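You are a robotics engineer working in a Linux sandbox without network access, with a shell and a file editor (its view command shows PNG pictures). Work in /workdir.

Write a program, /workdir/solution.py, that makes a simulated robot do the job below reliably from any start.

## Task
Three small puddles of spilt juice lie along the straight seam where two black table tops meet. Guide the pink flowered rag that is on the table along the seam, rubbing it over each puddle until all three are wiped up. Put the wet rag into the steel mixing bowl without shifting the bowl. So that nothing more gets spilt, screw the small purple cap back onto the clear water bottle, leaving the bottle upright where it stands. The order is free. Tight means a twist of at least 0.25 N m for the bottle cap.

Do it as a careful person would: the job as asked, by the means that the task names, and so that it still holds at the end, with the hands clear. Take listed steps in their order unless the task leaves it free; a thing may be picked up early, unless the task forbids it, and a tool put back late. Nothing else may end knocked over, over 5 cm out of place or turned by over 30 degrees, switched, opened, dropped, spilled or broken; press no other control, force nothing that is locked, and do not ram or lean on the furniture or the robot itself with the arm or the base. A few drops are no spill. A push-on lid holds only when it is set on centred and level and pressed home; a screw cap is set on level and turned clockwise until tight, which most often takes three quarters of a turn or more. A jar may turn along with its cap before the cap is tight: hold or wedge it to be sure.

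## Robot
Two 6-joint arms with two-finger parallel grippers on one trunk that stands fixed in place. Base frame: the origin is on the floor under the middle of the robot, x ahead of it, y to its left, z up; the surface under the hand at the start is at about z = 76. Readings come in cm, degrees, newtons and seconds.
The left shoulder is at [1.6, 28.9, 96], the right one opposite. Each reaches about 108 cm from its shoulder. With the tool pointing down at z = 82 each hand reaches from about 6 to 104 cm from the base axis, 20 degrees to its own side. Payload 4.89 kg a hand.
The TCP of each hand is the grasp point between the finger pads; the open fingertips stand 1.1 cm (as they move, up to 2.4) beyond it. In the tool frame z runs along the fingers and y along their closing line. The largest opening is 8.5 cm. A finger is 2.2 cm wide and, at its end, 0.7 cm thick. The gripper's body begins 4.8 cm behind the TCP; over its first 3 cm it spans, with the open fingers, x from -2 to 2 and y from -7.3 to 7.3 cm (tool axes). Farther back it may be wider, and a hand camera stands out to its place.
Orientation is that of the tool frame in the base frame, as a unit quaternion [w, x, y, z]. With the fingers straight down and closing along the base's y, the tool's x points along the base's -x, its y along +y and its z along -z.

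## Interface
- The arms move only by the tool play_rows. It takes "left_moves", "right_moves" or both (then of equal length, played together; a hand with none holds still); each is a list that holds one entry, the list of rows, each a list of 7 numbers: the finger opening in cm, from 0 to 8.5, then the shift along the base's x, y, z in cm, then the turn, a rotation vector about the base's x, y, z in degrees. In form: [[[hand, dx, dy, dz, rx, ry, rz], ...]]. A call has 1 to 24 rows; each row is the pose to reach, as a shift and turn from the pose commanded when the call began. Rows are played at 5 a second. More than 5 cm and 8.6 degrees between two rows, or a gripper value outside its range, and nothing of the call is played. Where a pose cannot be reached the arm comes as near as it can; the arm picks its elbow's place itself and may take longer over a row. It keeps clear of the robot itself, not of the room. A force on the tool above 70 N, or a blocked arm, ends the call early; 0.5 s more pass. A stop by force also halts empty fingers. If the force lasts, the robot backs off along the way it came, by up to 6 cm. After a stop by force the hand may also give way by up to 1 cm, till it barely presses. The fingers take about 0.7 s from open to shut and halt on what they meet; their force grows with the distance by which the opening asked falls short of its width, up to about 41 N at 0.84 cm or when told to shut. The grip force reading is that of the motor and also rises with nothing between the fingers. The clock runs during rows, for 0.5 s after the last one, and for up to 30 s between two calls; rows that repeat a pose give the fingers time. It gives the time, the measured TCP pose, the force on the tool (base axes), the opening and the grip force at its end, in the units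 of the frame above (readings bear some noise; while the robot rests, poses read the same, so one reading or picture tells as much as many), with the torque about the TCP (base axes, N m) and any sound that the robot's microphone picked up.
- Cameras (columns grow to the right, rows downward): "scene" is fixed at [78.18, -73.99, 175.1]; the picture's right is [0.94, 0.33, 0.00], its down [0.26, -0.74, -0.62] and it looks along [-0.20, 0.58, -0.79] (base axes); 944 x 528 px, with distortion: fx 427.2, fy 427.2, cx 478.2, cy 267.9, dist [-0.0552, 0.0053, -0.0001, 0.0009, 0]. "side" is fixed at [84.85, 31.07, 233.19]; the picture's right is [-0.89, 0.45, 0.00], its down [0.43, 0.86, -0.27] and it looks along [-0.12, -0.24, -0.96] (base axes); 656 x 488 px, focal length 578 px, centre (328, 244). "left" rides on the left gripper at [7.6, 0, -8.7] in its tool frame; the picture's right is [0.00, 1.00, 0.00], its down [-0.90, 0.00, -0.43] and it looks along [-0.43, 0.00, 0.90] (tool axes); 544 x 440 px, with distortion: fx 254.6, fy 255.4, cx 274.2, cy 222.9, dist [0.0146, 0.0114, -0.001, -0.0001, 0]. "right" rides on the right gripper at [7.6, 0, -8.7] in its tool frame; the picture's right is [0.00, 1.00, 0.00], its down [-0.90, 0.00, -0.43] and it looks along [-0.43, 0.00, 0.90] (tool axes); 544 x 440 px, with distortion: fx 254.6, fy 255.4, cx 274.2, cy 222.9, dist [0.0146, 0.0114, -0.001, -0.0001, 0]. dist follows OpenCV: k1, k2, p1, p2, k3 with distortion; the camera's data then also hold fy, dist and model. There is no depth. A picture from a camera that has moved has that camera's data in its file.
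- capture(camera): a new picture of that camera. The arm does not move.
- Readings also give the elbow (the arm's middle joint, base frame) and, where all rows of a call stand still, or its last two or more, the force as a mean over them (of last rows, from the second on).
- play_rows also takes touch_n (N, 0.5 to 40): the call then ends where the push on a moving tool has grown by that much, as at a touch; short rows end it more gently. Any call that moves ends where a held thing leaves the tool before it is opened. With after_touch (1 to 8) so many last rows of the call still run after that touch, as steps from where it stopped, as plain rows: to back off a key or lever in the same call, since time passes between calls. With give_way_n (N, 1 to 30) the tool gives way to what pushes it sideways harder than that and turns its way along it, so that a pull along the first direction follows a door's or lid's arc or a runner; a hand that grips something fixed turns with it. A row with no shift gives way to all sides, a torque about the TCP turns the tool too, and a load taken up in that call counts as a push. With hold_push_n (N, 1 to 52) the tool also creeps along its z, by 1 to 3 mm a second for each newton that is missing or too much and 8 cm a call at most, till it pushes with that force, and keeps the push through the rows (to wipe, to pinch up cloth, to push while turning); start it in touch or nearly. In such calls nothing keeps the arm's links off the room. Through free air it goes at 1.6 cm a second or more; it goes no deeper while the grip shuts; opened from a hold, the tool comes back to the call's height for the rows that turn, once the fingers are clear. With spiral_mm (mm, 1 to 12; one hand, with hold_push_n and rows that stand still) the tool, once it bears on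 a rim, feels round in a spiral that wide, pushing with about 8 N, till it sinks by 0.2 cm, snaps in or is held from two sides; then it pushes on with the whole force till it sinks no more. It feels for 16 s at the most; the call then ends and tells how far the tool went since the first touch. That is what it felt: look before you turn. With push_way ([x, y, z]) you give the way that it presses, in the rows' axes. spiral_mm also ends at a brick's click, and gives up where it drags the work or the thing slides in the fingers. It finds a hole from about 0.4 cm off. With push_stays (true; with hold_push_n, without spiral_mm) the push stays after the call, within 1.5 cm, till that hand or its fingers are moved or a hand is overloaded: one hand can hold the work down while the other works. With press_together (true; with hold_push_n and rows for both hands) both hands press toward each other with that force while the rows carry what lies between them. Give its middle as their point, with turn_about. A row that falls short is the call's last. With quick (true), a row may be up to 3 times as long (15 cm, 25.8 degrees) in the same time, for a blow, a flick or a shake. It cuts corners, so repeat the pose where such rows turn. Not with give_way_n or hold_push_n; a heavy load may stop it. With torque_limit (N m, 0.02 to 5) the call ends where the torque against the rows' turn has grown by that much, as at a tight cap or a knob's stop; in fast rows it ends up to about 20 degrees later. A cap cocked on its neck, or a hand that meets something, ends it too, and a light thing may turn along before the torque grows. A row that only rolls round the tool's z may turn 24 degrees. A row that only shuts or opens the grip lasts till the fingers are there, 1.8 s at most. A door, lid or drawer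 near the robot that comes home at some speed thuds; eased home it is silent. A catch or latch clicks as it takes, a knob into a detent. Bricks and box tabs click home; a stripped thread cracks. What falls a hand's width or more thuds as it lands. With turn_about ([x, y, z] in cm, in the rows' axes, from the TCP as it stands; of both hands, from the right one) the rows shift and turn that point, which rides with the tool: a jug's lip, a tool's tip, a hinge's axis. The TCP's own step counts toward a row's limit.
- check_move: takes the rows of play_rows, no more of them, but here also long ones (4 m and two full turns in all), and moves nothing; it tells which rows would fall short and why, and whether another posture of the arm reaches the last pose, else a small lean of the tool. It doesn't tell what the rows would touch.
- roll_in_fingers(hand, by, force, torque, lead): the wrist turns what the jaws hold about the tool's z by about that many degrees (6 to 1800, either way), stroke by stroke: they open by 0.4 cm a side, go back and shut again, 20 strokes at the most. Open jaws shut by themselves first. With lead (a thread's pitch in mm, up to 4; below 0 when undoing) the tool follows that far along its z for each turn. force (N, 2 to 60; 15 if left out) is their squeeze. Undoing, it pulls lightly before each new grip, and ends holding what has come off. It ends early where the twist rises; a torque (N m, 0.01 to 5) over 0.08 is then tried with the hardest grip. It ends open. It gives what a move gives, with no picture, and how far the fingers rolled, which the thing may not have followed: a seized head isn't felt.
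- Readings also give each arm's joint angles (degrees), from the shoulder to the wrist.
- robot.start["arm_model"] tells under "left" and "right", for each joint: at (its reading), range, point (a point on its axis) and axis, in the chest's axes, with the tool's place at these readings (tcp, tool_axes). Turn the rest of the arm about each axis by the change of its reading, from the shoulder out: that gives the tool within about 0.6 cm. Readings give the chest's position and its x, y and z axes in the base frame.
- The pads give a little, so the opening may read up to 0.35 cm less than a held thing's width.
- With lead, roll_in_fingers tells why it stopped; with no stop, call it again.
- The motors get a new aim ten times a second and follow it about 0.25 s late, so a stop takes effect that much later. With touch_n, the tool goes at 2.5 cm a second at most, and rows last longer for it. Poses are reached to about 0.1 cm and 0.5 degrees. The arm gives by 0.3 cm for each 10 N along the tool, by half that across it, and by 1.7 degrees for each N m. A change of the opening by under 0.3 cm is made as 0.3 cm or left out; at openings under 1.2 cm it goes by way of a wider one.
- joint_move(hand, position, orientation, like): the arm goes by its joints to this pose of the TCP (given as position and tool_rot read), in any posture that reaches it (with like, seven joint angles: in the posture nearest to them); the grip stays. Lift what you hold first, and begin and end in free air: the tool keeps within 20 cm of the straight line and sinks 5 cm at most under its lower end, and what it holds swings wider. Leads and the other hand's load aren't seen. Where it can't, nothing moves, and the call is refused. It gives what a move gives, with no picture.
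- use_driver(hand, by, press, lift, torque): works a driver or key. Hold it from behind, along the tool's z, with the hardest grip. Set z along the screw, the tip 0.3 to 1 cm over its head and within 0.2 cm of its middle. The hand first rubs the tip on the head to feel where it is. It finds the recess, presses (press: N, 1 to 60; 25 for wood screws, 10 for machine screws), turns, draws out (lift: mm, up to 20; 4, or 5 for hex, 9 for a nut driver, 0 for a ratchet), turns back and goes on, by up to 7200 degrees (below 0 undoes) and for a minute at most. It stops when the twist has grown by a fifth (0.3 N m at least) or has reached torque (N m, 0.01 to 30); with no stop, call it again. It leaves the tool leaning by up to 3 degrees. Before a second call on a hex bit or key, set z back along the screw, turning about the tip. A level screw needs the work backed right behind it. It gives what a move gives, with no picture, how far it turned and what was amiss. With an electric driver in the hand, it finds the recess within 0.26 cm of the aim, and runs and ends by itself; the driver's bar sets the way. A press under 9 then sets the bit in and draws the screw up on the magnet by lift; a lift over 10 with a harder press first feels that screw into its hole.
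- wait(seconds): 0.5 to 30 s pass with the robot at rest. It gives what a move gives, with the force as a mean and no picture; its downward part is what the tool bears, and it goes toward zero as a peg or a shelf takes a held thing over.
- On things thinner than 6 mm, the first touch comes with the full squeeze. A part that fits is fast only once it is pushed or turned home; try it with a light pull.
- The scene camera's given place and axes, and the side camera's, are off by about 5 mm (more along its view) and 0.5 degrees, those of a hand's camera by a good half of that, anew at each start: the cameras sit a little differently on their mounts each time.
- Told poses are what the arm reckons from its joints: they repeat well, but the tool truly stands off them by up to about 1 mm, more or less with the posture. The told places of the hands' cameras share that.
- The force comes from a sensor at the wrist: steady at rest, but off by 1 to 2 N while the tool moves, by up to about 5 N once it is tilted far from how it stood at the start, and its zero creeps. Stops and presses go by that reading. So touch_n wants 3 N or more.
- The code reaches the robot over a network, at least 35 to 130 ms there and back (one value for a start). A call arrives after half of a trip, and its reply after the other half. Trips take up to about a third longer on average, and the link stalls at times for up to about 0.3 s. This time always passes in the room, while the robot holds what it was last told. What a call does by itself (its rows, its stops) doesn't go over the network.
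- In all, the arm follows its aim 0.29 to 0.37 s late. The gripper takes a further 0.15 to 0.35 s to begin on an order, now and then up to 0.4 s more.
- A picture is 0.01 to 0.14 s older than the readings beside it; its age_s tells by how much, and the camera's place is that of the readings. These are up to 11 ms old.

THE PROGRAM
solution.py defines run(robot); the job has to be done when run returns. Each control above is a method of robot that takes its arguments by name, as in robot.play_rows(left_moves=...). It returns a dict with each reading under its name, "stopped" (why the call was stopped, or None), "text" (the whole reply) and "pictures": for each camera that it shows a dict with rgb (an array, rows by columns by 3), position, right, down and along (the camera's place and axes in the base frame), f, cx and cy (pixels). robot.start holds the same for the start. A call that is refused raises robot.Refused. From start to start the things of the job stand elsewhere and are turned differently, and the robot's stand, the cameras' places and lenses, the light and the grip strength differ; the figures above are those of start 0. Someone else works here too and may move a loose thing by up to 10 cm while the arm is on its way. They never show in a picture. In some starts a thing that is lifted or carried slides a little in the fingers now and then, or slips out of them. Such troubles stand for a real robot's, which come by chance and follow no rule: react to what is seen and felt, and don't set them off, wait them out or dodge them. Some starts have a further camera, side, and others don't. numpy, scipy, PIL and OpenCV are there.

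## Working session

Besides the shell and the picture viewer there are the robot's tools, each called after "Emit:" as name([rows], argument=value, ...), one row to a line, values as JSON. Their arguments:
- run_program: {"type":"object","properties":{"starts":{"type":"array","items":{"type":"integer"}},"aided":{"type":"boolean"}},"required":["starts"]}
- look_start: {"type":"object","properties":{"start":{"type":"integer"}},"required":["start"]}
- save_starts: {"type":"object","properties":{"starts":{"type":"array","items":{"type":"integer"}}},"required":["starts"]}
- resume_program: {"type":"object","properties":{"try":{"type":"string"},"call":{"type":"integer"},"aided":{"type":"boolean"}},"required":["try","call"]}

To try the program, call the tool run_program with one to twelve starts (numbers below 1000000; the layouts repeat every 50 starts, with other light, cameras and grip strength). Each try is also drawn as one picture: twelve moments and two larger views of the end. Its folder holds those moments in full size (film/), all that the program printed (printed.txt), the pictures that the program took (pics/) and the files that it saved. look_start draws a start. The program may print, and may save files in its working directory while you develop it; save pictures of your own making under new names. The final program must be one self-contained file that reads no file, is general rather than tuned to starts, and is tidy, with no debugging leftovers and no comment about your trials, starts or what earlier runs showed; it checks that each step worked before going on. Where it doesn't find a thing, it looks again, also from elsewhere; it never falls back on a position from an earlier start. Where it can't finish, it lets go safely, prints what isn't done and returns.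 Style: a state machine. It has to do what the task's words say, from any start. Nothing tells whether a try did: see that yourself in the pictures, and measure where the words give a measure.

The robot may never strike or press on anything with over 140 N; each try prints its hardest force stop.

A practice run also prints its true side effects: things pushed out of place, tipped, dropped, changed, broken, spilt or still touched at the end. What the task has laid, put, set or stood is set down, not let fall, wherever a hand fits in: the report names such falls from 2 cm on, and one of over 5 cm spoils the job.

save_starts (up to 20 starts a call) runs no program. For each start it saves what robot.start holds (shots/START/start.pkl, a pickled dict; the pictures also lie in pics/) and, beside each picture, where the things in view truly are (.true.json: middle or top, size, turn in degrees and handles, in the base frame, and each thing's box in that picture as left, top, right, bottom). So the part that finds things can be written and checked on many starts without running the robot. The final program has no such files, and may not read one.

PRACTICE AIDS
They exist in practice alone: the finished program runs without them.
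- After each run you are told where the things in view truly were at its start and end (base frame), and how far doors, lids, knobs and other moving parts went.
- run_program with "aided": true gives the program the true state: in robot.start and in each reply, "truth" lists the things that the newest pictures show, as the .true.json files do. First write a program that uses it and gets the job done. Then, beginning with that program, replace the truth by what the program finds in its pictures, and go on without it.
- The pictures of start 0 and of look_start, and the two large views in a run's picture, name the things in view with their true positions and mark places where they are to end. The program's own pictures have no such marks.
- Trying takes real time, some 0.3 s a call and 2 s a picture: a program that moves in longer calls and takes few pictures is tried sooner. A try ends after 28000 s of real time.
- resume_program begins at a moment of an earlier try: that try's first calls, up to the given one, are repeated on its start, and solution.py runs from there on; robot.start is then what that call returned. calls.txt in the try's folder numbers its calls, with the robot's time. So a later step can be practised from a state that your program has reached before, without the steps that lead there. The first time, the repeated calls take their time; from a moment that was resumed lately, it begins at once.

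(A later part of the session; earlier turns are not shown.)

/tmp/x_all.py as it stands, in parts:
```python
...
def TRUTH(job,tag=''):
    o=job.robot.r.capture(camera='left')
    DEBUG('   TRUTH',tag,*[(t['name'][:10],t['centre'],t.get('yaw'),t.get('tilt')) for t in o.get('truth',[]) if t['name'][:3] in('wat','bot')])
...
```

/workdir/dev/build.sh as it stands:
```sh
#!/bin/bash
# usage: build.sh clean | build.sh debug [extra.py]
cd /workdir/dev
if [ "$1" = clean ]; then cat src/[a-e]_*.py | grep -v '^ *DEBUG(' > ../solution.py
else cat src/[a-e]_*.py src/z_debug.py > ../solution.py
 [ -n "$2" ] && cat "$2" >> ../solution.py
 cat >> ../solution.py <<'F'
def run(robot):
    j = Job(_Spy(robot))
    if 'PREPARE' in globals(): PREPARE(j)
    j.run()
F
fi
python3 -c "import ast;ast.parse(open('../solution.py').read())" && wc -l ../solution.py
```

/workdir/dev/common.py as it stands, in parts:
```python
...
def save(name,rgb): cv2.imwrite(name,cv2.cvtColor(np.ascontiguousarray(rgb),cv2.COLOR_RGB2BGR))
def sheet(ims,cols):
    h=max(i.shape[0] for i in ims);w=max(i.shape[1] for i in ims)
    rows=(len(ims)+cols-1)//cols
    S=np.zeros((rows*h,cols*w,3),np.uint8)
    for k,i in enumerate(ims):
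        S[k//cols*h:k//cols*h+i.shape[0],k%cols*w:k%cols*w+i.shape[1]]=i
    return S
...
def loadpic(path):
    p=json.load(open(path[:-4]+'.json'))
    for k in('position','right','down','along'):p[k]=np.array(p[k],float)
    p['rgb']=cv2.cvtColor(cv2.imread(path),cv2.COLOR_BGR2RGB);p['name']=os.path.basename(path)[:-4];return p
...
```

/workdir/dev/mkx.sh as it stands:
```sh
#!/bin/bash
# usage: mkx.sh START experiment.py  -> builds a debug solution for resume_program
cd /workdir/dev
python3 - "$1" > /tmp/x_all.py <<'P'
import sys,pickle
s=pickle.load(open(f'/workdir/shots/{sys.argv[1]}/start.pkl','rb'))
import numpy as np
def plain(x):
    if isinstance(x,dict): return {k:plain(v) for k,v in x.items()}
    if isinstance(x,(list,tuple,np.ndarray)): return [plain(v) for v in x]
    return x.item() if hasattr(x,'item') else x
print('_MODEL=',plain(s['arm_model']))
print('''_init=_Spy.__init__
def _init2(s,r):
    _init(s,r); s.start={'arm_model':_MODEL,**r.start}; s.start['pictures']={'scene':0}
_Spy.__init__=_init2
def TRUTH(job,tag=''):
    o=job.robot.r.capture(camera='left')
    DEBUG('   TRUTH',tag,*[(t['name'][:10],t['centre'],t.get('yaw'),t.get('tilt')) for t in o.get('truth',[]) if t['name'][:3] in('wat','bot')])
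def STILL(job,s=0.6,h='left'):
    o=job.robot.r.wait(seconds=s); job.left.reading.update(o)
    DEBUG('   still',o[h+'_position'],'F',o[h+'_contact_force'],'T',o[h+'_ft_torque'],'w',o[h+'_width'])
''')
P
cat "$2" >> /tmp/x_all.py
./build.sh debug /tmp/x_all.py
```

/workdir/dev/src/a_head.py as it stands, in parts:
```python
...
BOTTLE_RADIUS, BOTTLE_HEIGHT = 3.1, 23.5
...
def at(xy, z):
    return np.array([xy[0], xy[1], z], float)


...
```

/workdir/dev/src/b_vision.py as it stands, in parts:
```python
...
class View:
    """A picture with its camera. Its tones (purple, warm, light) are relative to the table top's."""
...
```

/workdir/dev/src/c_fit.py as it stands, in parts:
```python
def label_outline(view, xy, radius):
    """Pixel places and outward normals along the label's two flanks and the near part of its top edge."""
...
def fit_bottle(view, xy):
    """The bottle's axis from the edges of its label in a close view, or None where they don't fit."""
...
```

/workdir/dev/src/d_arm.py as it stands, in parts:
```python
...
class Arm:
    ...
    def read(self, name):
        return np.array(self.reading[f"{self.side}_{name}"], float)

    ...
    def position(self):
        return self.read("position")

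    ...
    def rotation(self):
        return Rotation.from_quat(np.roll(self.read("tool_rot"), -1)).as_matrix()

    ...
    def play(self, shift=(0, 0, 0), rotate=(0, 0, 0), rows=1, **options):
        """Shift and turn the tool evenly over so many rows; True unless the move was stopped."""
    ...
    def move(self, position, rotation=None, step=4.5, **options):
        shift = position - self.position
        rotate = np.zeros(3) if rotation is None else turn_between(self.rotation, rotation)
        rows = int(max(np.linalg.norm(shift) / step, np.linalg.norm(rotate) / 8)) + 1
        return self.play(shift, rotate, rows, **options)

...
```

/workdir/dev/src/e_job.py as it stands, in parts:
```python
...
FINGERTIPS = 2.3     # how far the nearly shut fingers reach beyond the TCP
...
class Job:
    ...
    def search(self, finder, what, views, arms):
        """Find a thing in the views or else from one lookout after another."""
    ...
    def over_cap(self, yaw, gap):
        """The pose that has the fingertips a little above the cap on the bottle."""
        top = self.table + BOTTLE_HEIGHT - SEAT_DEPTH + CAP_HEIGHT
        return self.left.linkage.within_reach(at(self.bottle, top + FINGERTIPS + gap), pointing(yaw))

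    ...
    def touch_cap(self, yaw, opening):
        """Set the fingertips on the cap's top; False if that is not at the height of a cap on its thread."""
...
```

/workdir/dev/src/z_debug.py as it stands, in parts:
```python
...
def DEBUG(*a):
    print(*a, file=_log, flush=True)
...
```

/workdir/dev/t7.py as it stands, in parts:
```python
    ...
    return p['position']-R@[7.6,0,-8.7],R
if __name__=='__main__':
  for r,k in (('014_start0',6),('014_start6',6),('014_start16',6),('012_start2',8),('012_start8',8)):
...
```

```bash
cd /workdir/runs; d=$(ls -d 0*_start18 | tail -1); cut -c1-250 $d/log.txt | sed -e "s/{'turn_about[^}]*}//"
```

```text
   TRUTH  ('water bott', [87.1, 46.2, 87.8], 30.0, 0) ('bottle cap', [87.1, 46.2, 99.2], -137.0, 0)
[1] 170.6 l 4x[0.0, 0.0, 0.0, 0.0, 0.0, 0.0, 0.0]  -> [87.06, 46.09, 102.79] yaw 125.7 lean [-0.0, -0.3] F [0.3, 0.4, -0.2] T [-0.08, 0.06, -0.03] w 0.0 g 18.8 
[2] 171.5 l 1x[0.0, 0.01, -0.07, 0.11, 0.26, -0.02, -5.74]  -> [86.99, 45.99, 102.95] yaw 120.3 lean [0.3, 0.2] F [0.7, 0.5, 0.2] T [-0.07, 0.13, -0.02] w 0.0 g 18.8 
[3] 172.4 l 1x[0.0, 0.08, 0.03, -0.05, 0.0, 0.0, 0.0]  -> [87.11, 46.05, 102.92] yaw 120.3 lean [0.3, 0.2] F [0.2, 0.3, 0.7] T [-0.05, 0.04, -0.03] w 0.0 g 18.9 
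[4] 174.6 l 9x[0.0, 0.0, 0.0, -1.2, 0.0, 0.0, 0.0] {'touch_n': 3} -> [87.11, 46.02, 102.3] yaw 120.3 lean [0.3, 0.2] F [0.9, 0.1, 1.0] T [-0.01, 0.13, -0.03] w 0.0 g 14.6 STOP stopped in row 8 (left hand): the force on the tool changed by as much as 
top -0.2000000000000085
[5] 176.0 l 3x[0.0, -0.05, -0.01, -0.5, -0.24, 0.27, 0.0]  -> [87.12, 46.04, 102.27] yaw 120.3 lean [0.2, -0.1] F [0.7, 0.1, 9.1] T [0.03, 0.13, -0.03] w 0.0 g 14.9 
[6] 177.3 l 3x[0.0, -0.06, -0.02, -0.5, 0.11, 0.2, 0.0]  -> [87.07, 46.01, 102.25] yaw 120.3 lean [0.5, -0.0] F [1.4, 0.4, 17.0] T [0.05, 0.18, -0.01] w 0.0 g 14.1 
[7] 178.7 l 3x[0.0, -0.02, 0.01, -0.5, 0.03, 0.51, 0.0]  -> [87.05, 45.99, 102.21] yaw 120.2 lean [0.3, -0.0] F [1.8, 0.7, 25.9] T [0.0, 0.14, -0.04] w 0.0 g 13.8 
[8] 180.0 l 3x[0.0, 0.01, 0.03, -0.5, 0.02, 0.26, 0.0]  -> [87.07, 46.01, 102.2] yaw 120.3 lean [0.1, 0.2] F [1.0, -0.1, 32.5] T [-0.01, 0.07, -0.04] w 0.0 g 13.3 
[9] 181.4 l 3x[0.0, -0.01, 0.0, -0.44, -0.2, 0.11, 0.0]  -> [87.14, 46.04, 102.19] yaw 120.2 lean [-0.0, 0.2] F [-0.3, 0.6, 42.5] T [-0.15, 0.04, -0.02] w 0.0 g 14.1 
[10] 182.8 l 3x[0.0, -0.07, -0.03, -0.19, -0.16, -0.04, -0.0]  -> [87.07, 46.02, 102.2] yaw 120.2 lean [-0.0, 0.2] F [1.0, 1.1, 45.2] T [-0.12, 0.08, -0.03] w 0.0 g 13.7 
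   still [87.06, 46.02, 102.2] F [1.4, 1.0, 45.5] T [-0.11, 0.12, -0.03] w 0.0
   TRUTH  ('water bott', [87.1, 46.2, 87.8], 30.0, 0) ('bottle cap', [87.1, 46.2, 99.1], -137.0, 0)
[11] 189.9 l 15x[0.0, 0.0, 0.0, 0.0, 0.0, 0.0, -15.0] {'torque_limit': 0.3} -> [87.02, 46.0, 102.18] yaw 105.4 lean [0.1, 0.2] F [0.8, 0.4, 44.3] T [-0.02, 0.0, 0.24] w 0.0 g 14.3 
   still [87.03, 45.99, 102.18] F [0.2, 0.8, 44.2] T [-0.08, -0.04, 0.11] w 0.0
   TRUTH  ('water bott', [87.1, 46.2, 87.8], 27.0, 0) ('bottle cap', [87.1, 46.2, 99.1], -149.0, 0)
[12] 192.6 l 3x[0.0, 0.04, 0.03, 0.77, -0.27, 0.21, 0.0]  -> [87.01, 46.07, 102.21] yaw 105.2 lean [-0.3, -0.2] F [0.9, 0.3, 31.5] T [-0.09, 0.01, -0.02] w 0.0 g 14.6 
[13] 194.0 l 3x[0.0, 0.06, -0.05, 0.74, 0.2, -0.3, 0.0]  -> [87.1, 46.05, 102.22] yaw 105.1 lean [-0.8, -0.3] F [0.5, 0.8, 18.8] T [-0.12, 0.11, -0.02] w 0.0 g 14.0 
[14] 195.3 l 3x[0.0, -0.03, -0.03, 0.73, 0.27, -0.78, 0.09]  -> [87.06, 46.01, 102.26] yaw 105.2 lean [-0.3, 0.0] F [1.1, 0.4, 7.5] T [-0.01, 0.14, -0.03] w 0.0 g 14.1 
[15] 196.6 l 3x[0.0, 0.01, 0.01, 0.69, -0.05, -0.25, 0.0]  -> [87.09, 46.02, 102.56] yaw 105.2 lean [-0.4, 0.0] F [0.4, 0.0, -0.5] T [-0.02, 0.04, -0.02] w 0.0 g 18.4 
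[16] 197.8 l 2x[0.0, -0.02, 0.0, 0.39, -0.03, -0.41, 0.0]  -> [87.07, 46.05, 102.93] yaw 105.2 lean [0.0, -0.2] F [0.7, 0.2, -0.4] T [-0.03, 0.11, -0.04] w 0.0 g 18.1 
   TRUTH  ('water bott', [87.1, 46.2, 87.8], 26.0, 0) ('bottle cap', [87.1, 46.2, 99.2], -149.0, 0)
[17] 199.1 l 2x[0.0, -0.0, -0.03, -0.03, 0.16, 0.04, 14.79]  -> [87.03, 45.97, 102.92] yaw 119.8 lean [0.2, 0.3] F [-0.2, -0.3, -0.2] T [0.03, -0.02, -0.05] w 0.0 g 18.6 
[18] 200.0 l 1x[0.0, 0.04, 0.05, -0.02, 0.0, 0.0, 0.0]  -> [87.07, 46.04, 102.91] yaw 119.7 lean [0.2, 0.3] F [0.2, -0.1, -0.3] T [0.01, 0.03, -0.03] w 0.0 g 18.7 
[19] 202.2 l 9x[0.0, 0.0, 0.0, -1.2, 0.0, 0.0, 0.0] {'touch_n': 3} -> [87.06, 46.03, 102.29] yaw 119.7 lean [0.2, 0.3] F [0.3, 0.2, 1.1] T [0.0, 0.06, -0.01] w 0.0 g 14.1 STOP stopped in row 8 (left hand): the force on the tool changed by as much as 
top -0.2099999999999994
[20] 203.7 l 3x[0.0, -0.0, -0.02, -0.5, -0.3, 0.17, 0.0]  -> [87.07, 46.05, 102.25] yaw 119.7 lean [0.3, -0.0] F [-0.2, 0.7, 8.5] T [-0.04, 0.05, -0.02] w 0.0 g 14.3 
[21] 205.1 l 3x[0.0, -0.01, -0.03, -0.5, 0.02, 0.26, 0.0]  -> [87.07, 46.0, 102.21] yaw 119.7 lean [0.6, 0.1] F [-0.3, 1.5, 17.6] T [-0.09, 0.06, -0.02] w 0.0 g 14.1 
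[22] 206.4 l 3x[0.0, -0.03, 0.02, -0.5, -0.07, 0.57, 0.0]  -> [87.11, 46.0, 102.19] yaw 119.7 lean [0.1, 0.1] F [0.0, 0.5, 24.2] T [0.0, 0.12, -0.03] w 0.0 g 13.9 
[23] 207.7 l 3x[0.0, -0.05, 0.02, -0.5, -0.1, 0.06, 0.0]  -> [86.99, 45.97, 102.2] yaw 119.7 lean [0.4, 0.3] F [1.7, 1.0, 32.2] T [-0.02, 0.19, -0.03] w 0.0 g 14.4 
[24] 209.1 l 3x[0.0, 0.06, 0.04, -0.5, -0.28, 0.43, 0.0]  -> [87.12, 46.06, 102.18] yaw 119.8 lean [0.0, -0.2] F [0.2, 0.6, 42.7] T [0.02, 0.16, -0.03] w 0.0 g 14.6 
[25] 210.4 l 3x[0.0, -0.06, -0.03, -0.43, 0.16, 0.04, 0.0]  -> [87.1, 46.01, 102.17] yaw 119.8 lean [0.1, 0.1] F [0.2, 0.8, 51.5] T [-0.03, 0.05, -0.03] w 0.0 g 14.5 
   still [87.09, 46.01, 102.17] F [-0.3, 0.5, 51.2] T [-0.02, -0.03, -0.03] w 0.0
   TRUTH  ('water bott', [87.1, 46.2, 87.8], 26.0, 0) ('bottle cap', [87.1, 46.1, 99.1], -149.0, 0)
[26] 217.6 l 15x[0.0, 0.0, 0.0, 0.0, 0.0, 0.0, -15.0] {'torque_limit': 0.36} -> [87.15, 46.02, 102.17] yaw 105.4 lean [-0.0, 0.3] F [0.3, 0.7, 50.1] T [-0.11, 0.11, 0.22] w 0.0 g 14.2 
   still [87.15, 46.02, 102.17] F [0.2, 0.6, 50.6] T [-0.08, 0.1, 0.09] w 0.0
   TRUTH  ('water bott', [87.1, 46.2, 87.8], 22.0, 0) ('bottle cap', [87.2, 46.1, 99.1], -155.0, 0)
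[27] 220.3 l 3x[0.0, -0.08, 0.0, 0.78, -0.32, -0.04, 0.0]  -> [87.0, 46.0, 102.22] yaw 105.0 lean [-0.4, 0.2] F [2.2, 0.1, 37.1] T [-0.02, 0.07, 0.02] w 0.0 g 14.5 
[28] 221.6 l 3x[0.0, 0.07, 0.02, 0.73, -0.19, -0.43, 0.16]  -> [87.09, 46.06, 102.22] yaw 105.1 lean [-0.3, -0.4] F [1.0, -0.6, 25.2] T [0.14, 0.15, -0.04] w 0.0 g 13.9 
[29] 223.0 l 3x[0.0, -0.02, -0.04, 0.73, 0.36, -0.28, 0.0]  -> [87.07, 46.01, 102.24] yaw 105.1 lean [-0.3, -0.2] F [1.3, 0.3, 13.3] T [0.01, 0.08, -0.05] w 0.0 g 14.4 
[30] 224.3 l 3x[0.0, -0.0, 0.01, 0.71, 0.2, -0.3, 0.0]  -> [87.02, 46.04, 102.28] yaw 105.1 lean [-0.3, -0.2] F [0.4, 0.5, 1.0] T [-0.06, 0.05, -0.05] w 0.0 g 14.4 
[31] 225.7 l 3x[0.0, 0.05, -0.02, 0.67, 0.2, -0.3, 0.0]  -> [87.02, 46.02, 102.92] yaw 105.1 lean [-0.0, 0.3] F [0.5, 0.3, -0.7] T [-0.03, 0.11, -0.02] w 0.0 g 18.4 
   TRUTH  ('water bott', [87.1, 46.2, 87.8], 22.0, 0) ('bottle cap', [87.1, 46.2, 99.2], -155.0, 0)
[32] 226.9 l 2x[0.0, 0.05, 0.0, -0.02, -0.31, -0.08, 14.89]  -> [87.08, 45.95, 102.92] yaw 120.0 lean [0.1, 0.2] F [0.6, -0.2, -1.0] T [0.04, 0.11, 0.0] w 0.0 g 18.1 
[33] 227.9 l 1x[0.0, -0.01, 0.07, -0.02, 0.0, 0.0, 0.0]  -> [87.14, 46.07, 102.9] yaw 119.9 lean [0.1, 0.2] F [0.6, -0.2, -0.2] T [0.04, 0.11, -0.03] w 0.0 g 18.7 
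[34] 228.8 l 1x[0.0, -0.07, -0.05, 0.0, 0.0, 0.0, 0.0]  -> [87.01, 46.01, 102.92] yaw 119.9 lean [0.1, 0.2] F [1.0, -0.5, -0.4] T [0.07, 0.16, -0.04] w 0.0 g 18.2 
[35] 231.0 l 9x[0.0, 0.0, 0.0, -1.2, 0.0, 0.0, 0.0] {'touch_n': 3} -> [86.99, 45.99, 102.28] yaw 119.9 lean [0.1, 0.2] F [0.6, -0.1, 0.9] T [0.03, 0.08, -0.01] w 0.0 g 14.5 STOP stopped in row 7 (left hand): the force on the tool changed by as much a
top -0.22000000000000453
[36] 232.3 l 3x[0.0, 0.07, 0.02, -0.5, -0.2, 0.11, 0.0]  -> [87.1, 46.05, 102.23] yaw 119.9 lean [0.1, -0.2] F [0.0, 0.1, 8.9] T [0.01, 0.16, -0.01] w 0.0 g 14.3 
[37] 233.7 l 3x[0.0, -0.04, -0.02, -0.5, 0.21, 0.14, 0.0]  -> [87.08, 46.03, 102.2] yaw 119.9 lean [0.2, 0.1] F [0.0, -0.3, 17.5] T [0.01, 0.16, -0.03] w 0.0 g 13.7 
[38] 235.0 l 3x[0.0, -0.02, -0.02, -0.5, -0.14, 0.21, 0.0]  -> [87.1, 46.02, 102.19] yaw 119.9 lean [0.4, 0.2] F [0.0, 0.1, 24.6] T [-0.02, 0.24, -0.03] w 0.0 g 14.2 
[39] 236.4 l 3x[0.0, -0.05, -0.01, -0.5, -0.18, 0.37, 0.0]  -> [87.07, 46.03, 102.19] yaw 119.9 lean [0.0, -0.2] F [0.6, -0.1, 33.3] T [0.06, 0.22, -0.02] w 0.0 g 14.1 
[40] 237.7 l 3x[0.0, -0.01, -0.0, -0.5, 0.16, 0.04, 0.0]  -> [87.03, 45.98, 102.17] yaw 119.9 lean [0.3, 0.1] F [0.1, 1.1, 41.6] T [-0.09, 0.14, -0.02] w 0.0 g 14.0 
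[41] 239.1 l 3x[0.0, 0.02, 0.04, -0.5, -0.08, 0.31, 0.0]  -> [87.11, 46.02, 102.17] yaw 119.9 lean [0.2, 0.0] F [-1.2, 0.1, 51.4] T [-0.02, 0.09, -0.03] w 0.0 g 14.0 
   still [87.1, 46.01, 102.17] F [-0.7, 0.1, 50.8] T [0.01, 0.14, -0.02] w 0.0
   TRUTH  ('water bott', [87.2, 46.2, 87.8], 22.0, 0) ('bottle cap', [87.2, 46.2, 99.1], -155.0, 0)
[42] 245.5 l 15x[0.0, 0.0, 0.0, 0.0, 0.0, 0.0, -15.0] {'torque_limit': 0.42} -> [87.09, 46.04, 102.17] yaw 105.7 lean [0.4, 0.4] F [-0.1, -0.7, 50.5] T [-0.07, 0.03, 0.23] w 0.0 g 13.7 
   still [87.09, 46.04, 102.17] F [0.5, -0.9, 50.6] T [0.0, 0.07, 0.13] w 0.0
   TRUTH  ('water bott', [87.2, 46.2, 87.8], 18.0, 0) ('bottle cap', [87.2, 46.2, 99.1], -160.0, 0)
[43] 248.2 l 3x[0.0, -0.02, -0.02, 0.78, -0.34, 0.12, 0.0]  -> [87.05, 46.05, 102.2] yaw 105.0 lean [-0.2, -0.0] F [1.0, 0.2, 39.7] T [-0.02, 0.06, 0.09] w 0.0 g 14.0 
[44] 249.6 l 3x[0.0, 0.02, -0.03, 0.75, 0.02, -0.16, 0.32]  -> [87.1, 46.02, 102.21] yaw 105.0 lean [-0.3, 0.0] F [0.3, 1.4, 24.5] T [-0.09, 0.06, -0.03] w 0.0 g 14.0 
[45] 250.9 l 3x[0.0, -0.03, 0.0, 0.74, -0.05, -0.25, 0.32]  -> [87.08, 45.98, 102.23] yaw 105.5 lean [-0.6, -0.2] F [1.0, 0.8, 13.3] T [0.06, 0.11, -0.05] w 0.0 g 14.3 
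[46] 252.3 l 3x[0.0, -0.01, 0.04, 0.72, 0.16, -0.55, -0.25]  -> [87.01, 46.04, 102.29] yaw 105.5 lean [-0.6, -0.2] F [0.7, -0.2, 1.3] T [0.02, 0.09, -0.05] w 0.0 g 13.9 
[47] 253.6 l 3x[0.0, 0.06, -0.02, 0.66, 0.16, -0.55, -0.25]  -> [87.03, 46.02, 102.91] yaw 105.0 lean [0.1, 0.2] F [0.8, 0.0, -1.3] T [-0.01, 0.12, -0.02] w 0.0 g 18.4 
   TRUTH  ('water bott', [87.1, 46.2, 87.8], 18.0, 0) ('bottle cap', [87.1, 46.2, 99.2], -159.0, 0)
```

```bash
cd /workdir/dev; grep -E "capture left" ../runs/015_start18/log.txt | tail -2 | cut -c1-300; cat > x_e4.py <<'F'
def _press(self,opening,force,yaw=120):
    arm=self.left
    self.touch_cap(yaw,opening)
    give=0.04; 
    for k in range(8):
        f0=arm.read('contact_force')[2]
        missing=force-f0
        if missing<2: break
        lean=np.degrees(np.cross(arm.rotation[:,2],[0,0,-1]))
        d=0.055*min(missing,18)
        shift=at(self.bottle-(arm.position+FINGERTIPS*arm.rotation[:,2])[:2],-d)
        arm.play(shift,lean,rows=3,turn_about=[0,0,-FINGERTIPS])
def _clear(self):
    arm=self.left
    clear=self.over_cap(arm.yaw,.45)
    for _ in range(9):
        if arm.position[2] < clear[0][2] - 0.2:
            arm.move(*clear, step=0.3)
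def _run(self):
    arm=self.left
    self.table=76.1; self.bottle=np.array([87.066,46.02])
    TRUTH(self)
    for opening,force,lim in ((0,62,.28),(0,62,.32),(0,62,.36),(0.6,58,.36),(1.0,52,.36),(1.0,60,.4)):
        DEBUG('----',opening,force,lim)
        _press(self,opening,force)
        arm.play(rotate=(0,0,-20),rows=5,torque_limit=lim)
        TRUTH(self)
        _clear(self)
        TRUTH(self)
Job.run=_run
F
./mkx.sh 18 x_e4.py
```

```text
[84] capture left ('spare flower', [91.3, -37.1, 76.7], None, None) ('steel mixing', [51.9, 3.0, 82.2], -97.0, 0) ('water bottle', [87.0, 46.1, 87.8], 38.0, 0) ('bottle cap', [87.1, 46.1, 99.5], 116.0, 0)
[146] capture left ('spare flower', [91.3, -37.1, 76.7], None, None) ('steel mixing', [51.9, 3.0, 82.2], -97.0, 0) ('water bottle', [87.5, 46.3, 87.8], -7.0, 0) ('bottle cap', [87.5, 46.3, 99.2], 173.0, 0)
1230 ../solution.py
```

Emit:
resume_program(try="015_start18", call=108, aided=true)

```text
start 18: the program ran to its end; ended at 260 s after 77 calls; force stops 0; side effects: none; picture: runs/021_start18/film.png
truly, at the start (base frame, cm): spare flowered rag middle [91.3, -37.1, 76.7], its own corners [[92.7, -22.9, 76.1], [85.5, -37.9, 76.2], [89.2, -50.9, 76.2], [94.5, -35.6, 78.5]], 41% lying open; steel mixing bowl middle [51.9, 3.0, 82.2], turned -97.0 degrees; water bottle middle [87.2, 46.1, 87.8], turned 38.0 degrees; bucket lid middle [55.6, 55.3, 103.8], turned 90.0 degrees; bottle cap middle [57.0, 27.0, 76.7], turned 90.0 degrees; red bucket middle [55.6, 55.3, 88.8], turned 90.0 degrees
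truly, at the end (base frame, cm): spare flowered rag middle [91.3, -37.1, 76.7], its own corners [[92.7, -22.9, 76.1], [85.5, -37.9, 76.2], [89.2, -50.9, 76.2], [94.5, -35.6, 78.5]], 41% lying open; steel mixing bowl middle [51.9, 3.0, 82.2], turned -97.0 degrees; water bottle middle [87.5, 46.1, 87.8], turned 32.0 degrees; bottle cap middle [87.5, 46.1, 99.1], turned -153.0 degrees; carton lid middle [86.9, 64.6, 103.3], turned to -0.0 degrees (shut 0.0, open 115.0); decorating set carton middle [86.9, 64.8, 98.5], turned 90.0 degrees; glaze pail lid middle [94.2, 64.5, 93.6], turned 32.0 degrees; berry filling pail lid middle [75.3, 65.2, 93.6], turned 82.0 degrees; glaze pail middle [94.2, 64.5, 84.6], turned 32.0 degrees; glaze pail handle middle [95.6, 70.0, 88.2], turned to -0.0 degrees (shut 0.0, open 236.0); berry filling pail middle [75.3, 65.2, 84.6], turned 82.0 degrees; bucket lid middle [55.6, 55.3, 103.8], turned 90.0 degrees; birthday candle pack middle [76.7, 25.8, 76.9], turned 90.0 degrees; red bucket middle [55.6, 55.3, 88.8], turned 90.0 degrees; torn wrapper middle [82.1, 16.3, 76.0], its own corners [[84.1, 12.7, 76.0], [82.9, 20.4, 76.0], [80.1, 20.0, 76.1], [81.3, 12.3, 76.0]], 100% lying open
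truly, parts that move: carton lid turns from 0 (shut) to 115 (open) degrees: -0 at the start, -0 to -0 on the way, -0 at the end; glaze pail handle turns from 0 (shut) to 236 (open) degrees: -0 at the start, -0 to -0 on the way, -0 at the end
```

```bash
cd /workdir/runs; d=$(ls -d 0*_start18 | tail -1); grep -E -B2 -A2 "torque_limit" $d/log.txt | cut -c1-260 | sed -e "s/{'turn_about[^}]*}//"; tail -1 $d/log.txt
```

```text
[7] 178.7 l 3x[0.0, -0.09, 0.0, -0.99, -0.13, 0.47, 0.0]  -> [87.1, 45.99, 102.18] yaw 120.1 lean [0.4, 0.2] F [1.2, 1.4, 49.6] T [-0.07, 0.18, -0.04] w 0.0 g 13.9 
[8] 180.0 l 3x[0.0, -0.05, 0.02, -0.68, -0.18, 0.37, 0.0]  -> [87.05, 46.02, 102.19] yaw 120.2 lean [0.4, -0.1] F [0.4, 1.0, 61.9] T [-0.01, 0.01, -0.02] w 0.0 g 14.1 
[9] 181.6 l 5x[0.0, 0.0, 0.0, 0.0, 0.0, 0.0, -20.0] {'torque_limit': 0.28} -> [87.21, 46.05, 102.27] yaw 108.6 lean [0.4, 0.4] F [0.1, -0.5, 3.8] T [0.04, 0.12, -0.07] w 0.0 g 14.4 STOP stopped in row 4 (left hand): the torque grew by the amount asked; the com
   TRUTH  ('water bott', [87.2, 46.2, 87.8], 30.0, 0) ('bottle cap', [87.3, 46.2, 99.2], -148.0, 0)
[10] 183.1 l 3x[0.0, -0.14, -0.03, 0.68, -0.4, 0.43, 0.0]  -> [87.13, 45.98, 102.6] yaw 108.6 lean [-0.1, 0.1] F [0.0, -0.6, -1.0] T [0.1, 0.02, -0.02] w 0.0 g 18.4 
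--
[18] 194.1 l 3x[0.0, -0.07, 0.02, -0.64, -0.24, 0.27, 0.0]  -> [87.08, 46.02, 102.17] yaw 120.1 lean [0.6, 0.3] F [-1.4, -0.8, 59.4] T [0.07, 0.08, -0.01] w 0.0 g 13.6 
[19] 195.4 l 3x[0.0, -0.04, -0.01, -0.14, -0.32, 0.58, 0.0]  -> [87.07, 46.04, 102.16] yaw 120.2 lean [-0.1, 0.1] F [-0.7, -0.8, 61.3] T [0.02, 0.05, -0.01] w 0.0 g 14.2 
[20] 196.6 l 5x[0.0, 0.0, 0.0, 0.0, 0.0, 0.0, -20.0] {'torque_limit': 0.32} -> [87.2, 46.13, 102.23] yaw 116.0 lean [-0.1, -0.1] F [0.1, -0.2, 4.0] T [-0.03, 0.09, -0.05] w 0.0 g 13.9 STOP stopped in row 3 (left hand): the torque grew by the amount asked; the 
   TRUTH  ('water bott', [87.3, 46.2, 87.8], 32.0, 0) ('bottle cap', [87.3, 46.2, 99.1], -149.0, 0)
[21] 198.1 l 3x[0.0, -0.13, -0.11, 0.72, 0.1, -0.06, 0.0]  -> [87.14, 46.0, 102.68] yaw 116.0 lean [-0.1, -0.1] F [0.5, 0.0, -0.5] T [0.0, 0.12, -0.03] w 0.0 g 18.4 
--
[28] 207.8 l 3x[0.0, -0.05, 0.01, -0.67, -0.18, 0.37, 0.0]  -> [87.06, 46.0, 102.16] yaw 120.3 lean [0.7, 0.3] F [-0.1, -0.2, 59.6] T [0.05, 0.22, -0.03] w 0.0 g 14.7 
[29] 209.2 l 3x[0.0, -0.02, 0.01, -0.13, -0.27, 0.68, 0.0]  -> [87.08, 46.03, 102.16] yaw 120.3 lean [0.1, -0.1] F [-1.1, -0.4, 63.9] T [-0.02, 0.03, -0.01] w 0.0 g 13.8 
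[30] 210.4 l 5x[0.0, 0.0, 0.0, 0.0, 0.0, 0.0, -20.0] {'torque_limit': 0.36} -> [87.2, 46.03, 102.26] yaw 117.1 lean [-0.1, 0.1] F [-0.6, 0.3, 5.3] T [-0.14, 0.0, -0.05] w 0.0 g 13.8 STOP stopped in row 3 (left hand): the torque grew by the amount asked; the co
   TRUTH  ('water bott', [87.4, 46.1, 87.8], 34.0, 0) ('bottle cap', [87.4, 46.2, 99.2], -147.0, 0)
[31] 211.8 l 3x[0.0, -0.13, -0.01, 0.69, -0.06, -0.1, -0.0]  -> [87.16, 46.12, 102.62] yaw 117.1 lean [-0.2, 0.1] F [1.3, -0.2, -0.3] T [0.01, 0.2, -0.02] w 0.0 g 18.8 
--
[39] 223.3 l 3x[0.6, -0.05, -0.05, -0.99, -0.18, 0.37, 0.0]  -> [87.07, 46.04, 102.22] yaw 119.7 lean [0.7, 0.0] F [-0.6, 0.8, 48.5] T [-0.02, 0.28, -0.01] w 0.65 g 0.8 
[40] 224.6 l 3x[0.6, -0.03, -0.02, -0.52, -0.01, 0.67, 0.0]  -> [87.06, 45.94, 102.18] yaw 119.7 lean [0.4, 0.2] F [-0.4, 1.3, 57.9] T [0.04, 0.19, -0.02] w 0.68 g 1.8 
[41] 225.8 l 5x[0.6, 0.0, 0.0, 0.0, 0.0, 0.0, -20.0] {'torque_limit': 0.36} -> [87.13, 45.98, 102.28] yaw 116.7 lean [0.4, 0.3] F [1.0, 0.2, 5.1] T [-0.09, 0.28, -0.02] w 0.61 g 0.3 STOP stopped in row 3 (left hand): the torque grew by the amount asked; the co
   TRUTH  ('water bott', [87.4, 46.1, 87.8], 35.0, 0) ('bottle cap', [87.5, 46.1, 99.2], -150.0, 0)
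[42] 227.3 l 3x[0.6, -0.06, 0.04, 0.67, -0.27, 0.44, 0.0]  -> [87.17, 46.09, 102.62] yaw 116.5 lean [-0.3, -0.1] F [0.6, 0.0, 0.2] T [-0.01, 0.13, -0.04] w 0.61 g 0.2 
--
[50] 238.0 l 3x[1.0, 0.02, -0.03, -0.99, -0.03, 0.41, 0.0]  -> [87.1, 46.04, 102.23] yaw 120.0 lean [0.3, 0.1] F [-1.5, -0.4, 33.5] T [0.07, 0.09, -0.03] w 1.04 g 0.8 
[51] 240.0 l 3x[1.0, -0.05, -0.02, -0.99, -0.08, 0.31, 0.0]  -> [87.13, 46.0, 102.21] yaw 120.1 lean [0.2, 0.1] F [-1.8, 1.2, 50.5] T [-0.05, 0.15, -0.03] w 0.97 g 13.4 
[52] 241.9 l 5x[1.0, 0.0, 0.0, 0.0, 0.0, 0.0, -20.0] {'torque_limit': 0.36} -> [87.22, 46.06, 102.3] yaw 109.3 lean [0.6, 0.1] F [0.3, 0.4, 3.2] T [-0.06, 0.17, -0.03] w 0.43 g 0.0 STOP stopped in row 4 (left hand): the torque grew by the amount asked; the com
   TRUTH  ('water bott', [87.6, 46.1, 87.8], 33.0, 1) ('bottle cap', [87.7, 46.1, 99.2], -152.0, 1)
[53] 243.4 l 3x[1.0, -0.15, -0.04, 0.65, -0.11, 0.64, -0.0]  -> [87.15, 46.02, 102.63] yaw 109.2 lean [0.2, -0.1] F [0.8, 0.4, 0.2] T [-0.07, 0.13, -0.04] w 1.04 g 0.1 
--
[60] 253.6 l 3x[1.0, -0.03, 0.02, -0.99, -0.03, 0.41, 0.0]  -> [87.11, 45.97, 102.21] yaw 120.0 lean [0.4, 0.2] F [-2.5, -0.1, 50.5] T [-0.24, 0.1, -0.04] w 0.94 g 15.7 
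[61] 254.9 l 3x[1.0, -0.06, 0.04, -0.52, -0.18, 0.37, 0.0]  -> [87.07, 46.08, 102.21] yaw 120.0 lean [0.4, 0.0] F [-2.1, -1.4, 59.4] T [-0.21, 0.11, -0.05] w 0.86 g 15.1 
[62] 256.5 l 5x[1.0, 0.0, 0.0, 0.0, 0.0, 0.0, -20.0] {'torque_limit': 0.4} -> [87.2, 46.11, 102.28] yaw 111.3 lean [0.6, 0.1] F [1.4, 0.4, 4.0] T [-0.01, 0.16, -0.02] w 0.11 g 1.9 STOP stopped in row 3 (left hand): the torque grew by the amount asked; the comm
   TRUTH  ('water bott', [87.4, 46.1, 87.8], 32.0, 0) ('bottle cap', [87.4, 46.0, 99.1], -153.0, 0)
[63] 258.6 l 3x[1.0, -0.13, -0.09, 0.67, -0.12, 0.64, -0.0]  -> [87.11, 46.0, 102.67] yaw 111.1 lean [-0.4, 0.2] F [0.7, 1.0, -0.3] T [-0.14, 0.1, -0.04] w 1.04 g 0.1 
   TRUTH  ('water bott', [87.5, 46.1, 87.8], 32.0, 0) ('bottle cap', [87.5, 46.1, 99.1], -153.0, 0)
```

```bash
cd /workdir/dev; cat common.py; ls ../runs/015_start49/pics | grep png | tr '\n' ' '; grep -A5 "===== find_cap" ../runs/015_start49/log.txt | cut -c1-40 | head; grep -h "^fit" ../runs/015_*/log.txt | awk '{print $2, ($3=="None")}' | sort | uniq -c
```

```text
import pickle, json, glob, numpy as np, cv2, os
def load(n):
    s=pickle.load(open(f'/workdir/shots/{n}/start.pkl','rb'))
    t={}
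    for f in glob.glob(f'/workdir/shots/{n}/pics/*.true.json'):
        for th in json.load(open(f))['things']:
            t[th['name']]=th
    return s,t
def pics(s):
    return s['pictures'] if 'pictures' in s else {k:s[k] for k in ('scene','side','left','right') if k in s}
def save(name,rgb): cv2.imwrite(name,cv2.cvtColor(np.ascontiguousarray(rgb),cv2.COLOR_RGB2BGR))
def sheet(ims,cols):
    h=max(i.shape[0] for i in ims);w=max(i.shape[1] for i in ims)
    rows=(len(ims)+cols-1)//cols
    S=np.zeros((rows*h,cols*w,3),np.uint8)
    for k,i in enumerate(ims):
        S[k//cols*h:k//cols*h+i.shape[0],k%cols*w:k%cols*w+i.shape[1]]=i
    return S
def proj(p,X):
    X=np.atleast_2d(np.asarray(X,float))-p['position']
    z=X@p['along'];x=X@p['right']/z;y=X@p['down']/z
    d=p.get('dist')
    if d is not None:
        k1,k2,p1,p2,k3=d;r2=x*x+y*y;g=1+k1*r2+k2*r2**2+k3*r2**3
        x,y=x*g+2*p1*x*y+p2*(r2+2*x*x),y*g+p1*(r2+2*y*y)+2*p2*x*y
    return np.stack([p['f']*x+p['cx'],p.get('fy',p['f'])*y+p['cy']],1)
def ray(p,uv):
    uv=np.atleast_2d(np.asarray(uv,float))
    K=np.array([[p['f'],0,p['cx']],[0,p.get('fy',p['f']),p['cy']],[0,0,1]])
    d=np.array(p.get('dist',np.zeros(5)),float)
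    n=cv2.undistortPoints(uv.reshape(-1,1,2),K,d).reshape(-1,2)
    r=n[:,:1]*np.array(p['right'])+n[:,1:]*np.array(p['down'])+np.array(p['along'])
    return r/np.linalg.norm(r,axis=1,keepdims=True)
def onz(p,uv,z):
    r=ray(p,uv);return p['position']+r*((z-p['position'][2])/r[:,2])[:,None]
def crop(p,X,half,sc):
    u,v=proj(p,X)[0]
    M=np.array([[sc,0,-sc*(u-half)],[0,sc,-sc*(v-half)]])
    return cv2.warpAffine(p['rgb'],M,(int(2*half*sc),int(2*half*sc)),flags=cv2.INTER_CUBIC)
def tri(obs):
    A=np.zeros((3,3));b=np.zeros(3)
    for o,r in obs:
        M=np.eye(3)-np.outer(r,r);A+=M;b+=M@o
    return np.linalg.solve(A,b)
def loadpic(path):
    p=json.load(open(path[:-4]+'.json'))
    for k in('position','right','down','along'):p[k]=np.array(p[k],float)
    p['rgb']=cv2.cvtColor(cv2.imread(path),cv2.COLOR_BGR2RGB);p['name']=os.path.basename(path)[:-4];return p
def runpics(run,cam='*'):
    return [loadpic(f) for f in sorted(glob.glob(f'/workdir/runs/{run}/pics/*_{cam}.png'))]
def lab(p,sc=1):
    im=cv2.resize(p['rgb'],None,fx=sc,fy=sc,interpolation=cv2.INTER_AREA if sc<1 else cv2.INTER_CUBIC).copy()
    cv2.putText(im,p['name'],(5,15),0,0.5,(255,255,0));return im
def ortho(p,x0,x1,y0,y1,res,z=76.):
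    xs=np.arange(x0,x1,res);ys=np.arange(y0,y1,res)
    G=np.stack(np.meshgrid(xs,ys[::-1]),-1).reshape(-1,2)
    uv=proj(p,np.c_[G,np.full(len(G),z)]).reshape(len(ys),len(xs),2).astype(np.float32)
    return cv2.remap(p['rgb'],uv[...,0],uv[...,1],cv2.INTER_CUBIC)
000_left.png 000_right.png 000_scene.png 000_side.png 003_left.png 004_right.png 005_scene.png 007_left.png 008_scene.png 009_side.png 011_left.png 012_left.png 013_scene.png 014_side.png 016_left.png 017_scene.png 018_side.png 020_left.png 021_left.png 022_scene.png 023_side.png 025_left.png 026_scene.png 027_side.png 029_left.png 030_left.png 031_scene.png 032_side.png 034_left.png 035_scene.png 036_side.png 038_left.png 039_scene.png 040_side.png 042_left.png 043_left.png 044_right.png 045_scene.png 046_side.png 050_right.png 051_scene.png 053_right.png 072_left.png 073_scene.png 075_left.png 086_left.png 091_left.png 093_left.png 096_left.png 098_left.png 100_left.png 110_left.png 122_left.png 123_right.png 124_scene.png 125_side.png 128_left.png 129_scene.png 130_side.png ===== find_cap
[43] capture left ('spare flower', [91.3
[44] capture right ('spare flower', [91.
[45] capture scene ('spare flower', [91.
[46] capture side ('spare flower', [91.3
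===== shift_cap
--
===== find_cap
[108] 143.6 l 4x[5.2, 0.0, 0.0, 0.0, 0.0
[109] capture left ('spare flower', [91.
     14 115.0 0
      3 115.0 1
     15 160.0 0
      2 160.0 1
      8 20.0 0
      9 20.0 1
     15 65.0 0
      2 65.0 1
```

```bash
cd /workdir/runs; sed -n 48,76p 015_start49/calls.txt | tr '\n' ';'; echo; grep -E "^\[(4[7-9]|5[0-9]|6[0-7])\]" 015_start49/log.txt | cut -c1-150; grep -c . 015_start49/calls.txt; tail -1 015_start49/log.txt | cut -c1-50
```

```text
48 49.3 s play_rows;49 49.4 s capture;50 49.5 s capture;51 51.4 s play_rows;52 51.4 s capture;53 52.5 s play_rows;54 54.1 s play_rows;55 55.9 s play_rows;56 56.8 s play_rows;57 58.9 s play_rows;58 60.3 s play_rows;59 62.7 s play_rows;60 64.0 s play_rows;61 66.9 s play_rows;62 69.0 s play_rows;63 70.2 s play_rows;64 72.2 s play_rows;65 77.3 s play_rows;66 80.4 s play_rows;67 80.5 s capture;68 80.6 s capture;69 82.5 s play_rows;70 82.6 s capture;71 83.5 s play_rows;72 85.1 s play_rows;73 86.4 s play_rows;74 87.3 s play_rows;75 89.2 s play_rows;76 91.2 s play_rows;
[47] 45.1 l 12x[8.5, -49.94, 9.52, 12.01, 1.78, 0.89, -90.15]  -> [37.98, 42.0, 123.92] yaw -0.5 lean [0.3, -0.5] F [0.8, -0.1, 0.4] T [0.05, 0.11, 0.
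[48] 49.3 r 17x[5.2, 19.02, 68.82, -20.95, 0.06, 0.1, -60.0]  -> [56.98, 26.85, 103.03] yaw -60.1 lean [-0.1, -0.1] F [-0.4, -0.4, 0.5] T [0.02, -0.08
[49] capture right ('spare flower', [91.3, -37.1, 76.7], None, None) ('steel mixing', [50.2, 5.8, 82.2], -77.0, 0) ('water bottle', [87.2, 46.1, 87.8]
[50] capture scene ('spare flower', [91.3, -37.1, 76.7], None, None) ('steel mixing', [50.2, 5.8, 82.2], -77.0, 0) ('water bottle', [87.2, 46.1, 87.8]
[51] 51.4 r 5x[5.2, 0.03, 0.01, -19.03, 0.1, -0.06, 0.1]  -> [57.04, 26.85, 84.0] yaw -60.1 lean [-0.1, -0.1] F [0.0, -0.2, 0.5] T [0.01, 0.0, 0.01] w
[52] capture right ('spare flower', [91.3, -37.1, 76.7], None, None) ('steel mixing', [50.2, 5.8, 82.2], -77.0, 0) ('water bottle', [87.2, 46.1, 87.8]
[53] 52.5 r 1x[5.2, -0.02, 0.37, -3.6, 0.1, -0.06, 0.1]  -> [57.01, 27.16, 80.36] yaw -59.7 lean [-0.0, 0.4] F [-0.4, -0.2, 0.3] T [0.0, -0.07, 0.0] w
[54] 54.1 r 4x[5.2, 0.01, 0.06, -1.56, 0.0, 0.0, 0.0] {'touch_n': 3} -> [57.03, 27.2, 78.86] yaw -59.7 lean [0.2, 0.4] F [-0.2, 0.1, 0.5] T [-0.05, -0
[55] 55.9 r 10x[5.2, -0.01, 0.02, -1.96, 0.0, 0.0, 0.0] {'touch_n': 3} -> [57.0, 27.22, 78.12] yaw -59.7 lean [0.2, 0.3] F [-0.5, -0.2, 1.4] T [0.01, 
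[56] 56.8 r 1x[5.2, 0.0, 0.0, 0.42, 0.0, 0.0, 0.0]  -> [57.03, 27.23, 78.53] yaw -59.7 lean [0.1, 0.5] F [-0.3, 0.0, 0.2] T [-0.03, -0.06, -0.01] w 5.
[57] 58.9 r 4x[0.0, 0.0, 0.0, 0.0, 0.0, 0.0, 0.0]  -> [57.03, 27.23, 78.52] yaw -59.7 lean [0.1, 0.5] F [-0.1, -0.3, 0.2] T [0.02, -0.03, -0.01] w 3.0
[58] 60.3 r 3x[0.0, 0.0, 0.0, 8.48, 0.0, 0.0, 0.0]  -> [57.0, 27.22, 87.01] yaw -59.7 lean [0.1, 0.5] F [-0.2, 0.1, 0.0] T [-0.04, -0.02, -0.02] w 3.0
[59] 62.7 r 8x[0.0, 18.0, -8.22, -0.01, 0.15, -3.2, 59.72]  -> [75.0, 19.07, 86.97] yaw -0.3 lean [2.4, 1.9] F [-0.1, 0.3, 0.4] T [-0.09, -0.03, -0.01
[60] 64.0 r 3x[0.0, 0.0, -0.07, -6.45, -1.29, 1.66, 0.23]  -> [75.02, 18.94, 80.56] yaw 0.1 lean [0.7, 0.7] F [0.1, -0.2, 0.7] T [0.02, 0.02, 0.01] w 
[61] 66.9 r 15x[0.0, -0.02, 0.06, -3.54, 0.0, 0.0, 0.0] {'touch_n': 3} -> [75.01, 18.95, 78.54] yaw 0.1 lean [0.7, 0.8] F [-0.1, 0.1, 1.0] T [-0.02, -
[62] 69.0 r 4x[5.2, 0.0, 0.0, 0.0, 0.0, 0.0, 0.0]  -> [75.01, 18.95, 78.54] yaw 0.1 lean [0.7, 0.8] F [0.2, 0.0, 0.3] T [-0.02, 0.04, -0.01] w 5.21 g 
[63] 70.2 r 2x[5.2, 0.0, 0.0, 6.0, 0.66, -0.75, 0.0]  -> [74.99, 18.95, 84.45] yaw 0.1 lean [1.4, 1.1] F [-0.2, -0.2, -0.1] T [0.03, -0.05, -0.01] w 5
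[64] 72.2 r 6x[5.2, 0.0, 0.0, 23.55, 9.93, -11.24, 0.0]  -> [75.03, 18.97, 108.06] yaw -1.1 lean [12.3, 11.1] F [-0.3, -0.6, -0.4] T [0.09, -0.09, -0.
[65] 77.3 r 17x[5.2, -37.03, -60.97, 15.94, -11.27, 12.54, -0.12]  -> [38.04, -42.02, 124.11] yaw -0.1 lean [0.2, -0.2] F [-0.1, 0.1, 0.3] T [-0.02, 0
[66] 80.4 l 11x[5.2, 36.98, -23.0, -20.99, 0.46, 0.23, 0.34]  -> [74.98, 18.89, 102.99] yaw -0.3 lean [0.0, 0.1] F [-0.2, 0.4, -0.1] T [-0.07, -0.03, 
[67] capture left ('spare flower', [91.3, -37.1, 76.7], None, None) ('steel mixing', [50.2, 5.8, 82.2], -77.0, 0) ('water bottle', [87.2, 46.1, 87.8],
118
routes [np.float64(35.7)]
```

```bash
cd /workdir/dev; cat > t8.py <<'F'
import re,glob,sys,ast
from common import *
src=''.join(open(f).read() for f in sorted(glob.glob('src/[a-e]_*.py')))
DEBUG=lambda *a:None
exec(src)
def captures(run):
    L=open(f'../runs/{run}/log.txt').read().split('\n')
    files=sorted(glob.glob(f'../runs/{run}/pics/*_left.png'))[1:]
    idx=[i for i,l in enumerate(L) if 'capture left' in l]
    assert len(idx)==len(files),(run,len(idx),len(files))
    for i,f in zip(idx,files):
        b=re.search(r"'water bottle', (\[[^]]*\])",L[i])
        yield f,L[i+1:i+3],(np.array(ast.literal_eval(b[1])) if b else None)
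if __name__=='__main__':
  ims=[]
  for run in sorted(os.path.basename(d) for d in glob.glob('../runs/015_*')):
    for f,nxt,b in captures(run):
        fit=[l for l in nxt if l.startswith('fit')]
        if fit and 'None' in fit[0]:
            p=loadpic(f); v=View(p)
            print(run,f[-12:],fit[0],b,fit_bottle(v,b[:2]))
            im=p['rgb'].copy()
            pl,n=label_outline(v,b[:2],BOTTLE_RADIUS)
            c=pl.mean(0); sc=3;half=55
            M=np.array([[sc,0,-sc*(c[0]-half)],[0,sc,-sc*(c[1]-half)]])
            im=cv2.warpAffine(im,M,(2*half*sc,2*half*sc),flags=cv2.INTER_CUBIC)
            for q in pl: cv2.circle(im,tuple(np.round(M@np.r_[q,1]).astype(int)),1,(0,255,0),-1)
            cv2.putText(im,run[4:]+' '+fit[0],(5,15),0,.5,(255,255,0)); ims.append(im)
  save('/tmp/a.png',sheet(ims,4))
F
python3 t8.py
```

```text
015_start12 059_left.png fit 20.0 None [92.2 41.1 87.8] None
015_start15 060_left.png fit 20.0 None [92.2 41.1 87.8] None
015_start15 062_left.png fit 65.0 None [92.2 41.1 87.8] None
015_start15 067_left.png fit 160.0 None [92.2 41.1 87.8] None
015_start15 075_left.png fit 20.0 None [92.2 41.1 87.8] None
015_start15 079_left.png fit 115.0 None [92.2 41.1 87.8] None
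015_start15 089_left.png fit 20.0 None [92.2 41.1 87.8] None
015_start15 091_left.png fit 65.0 None [92.2 41.1 87.8] None
015_start15 103_left.png fit 20.0 None [92.2 41.1 87.8] None
015_start15 108_left.png fit 115.0 None [92.2 41.1 87.8] None
015_start15 110_left.png fit 160.0 None [92.2 41.1 87.8] None
015_start15 117_left.png fit 20.0 None [92.2 41.1 87.8] None
015_start15 122_left.png fit 115.0 None [92.2 41.1 87.8] [91.91648462 41.25498206]
015_start15 131_left.png fit 20.0 None [92.2 41.1 87.8] None
015_start31 111_left.png fit 20.0 None [92.2 36.1 87.8] None
015_start38 083_left.png fit 20.0 None [87.2 46.1 87.8] None
```

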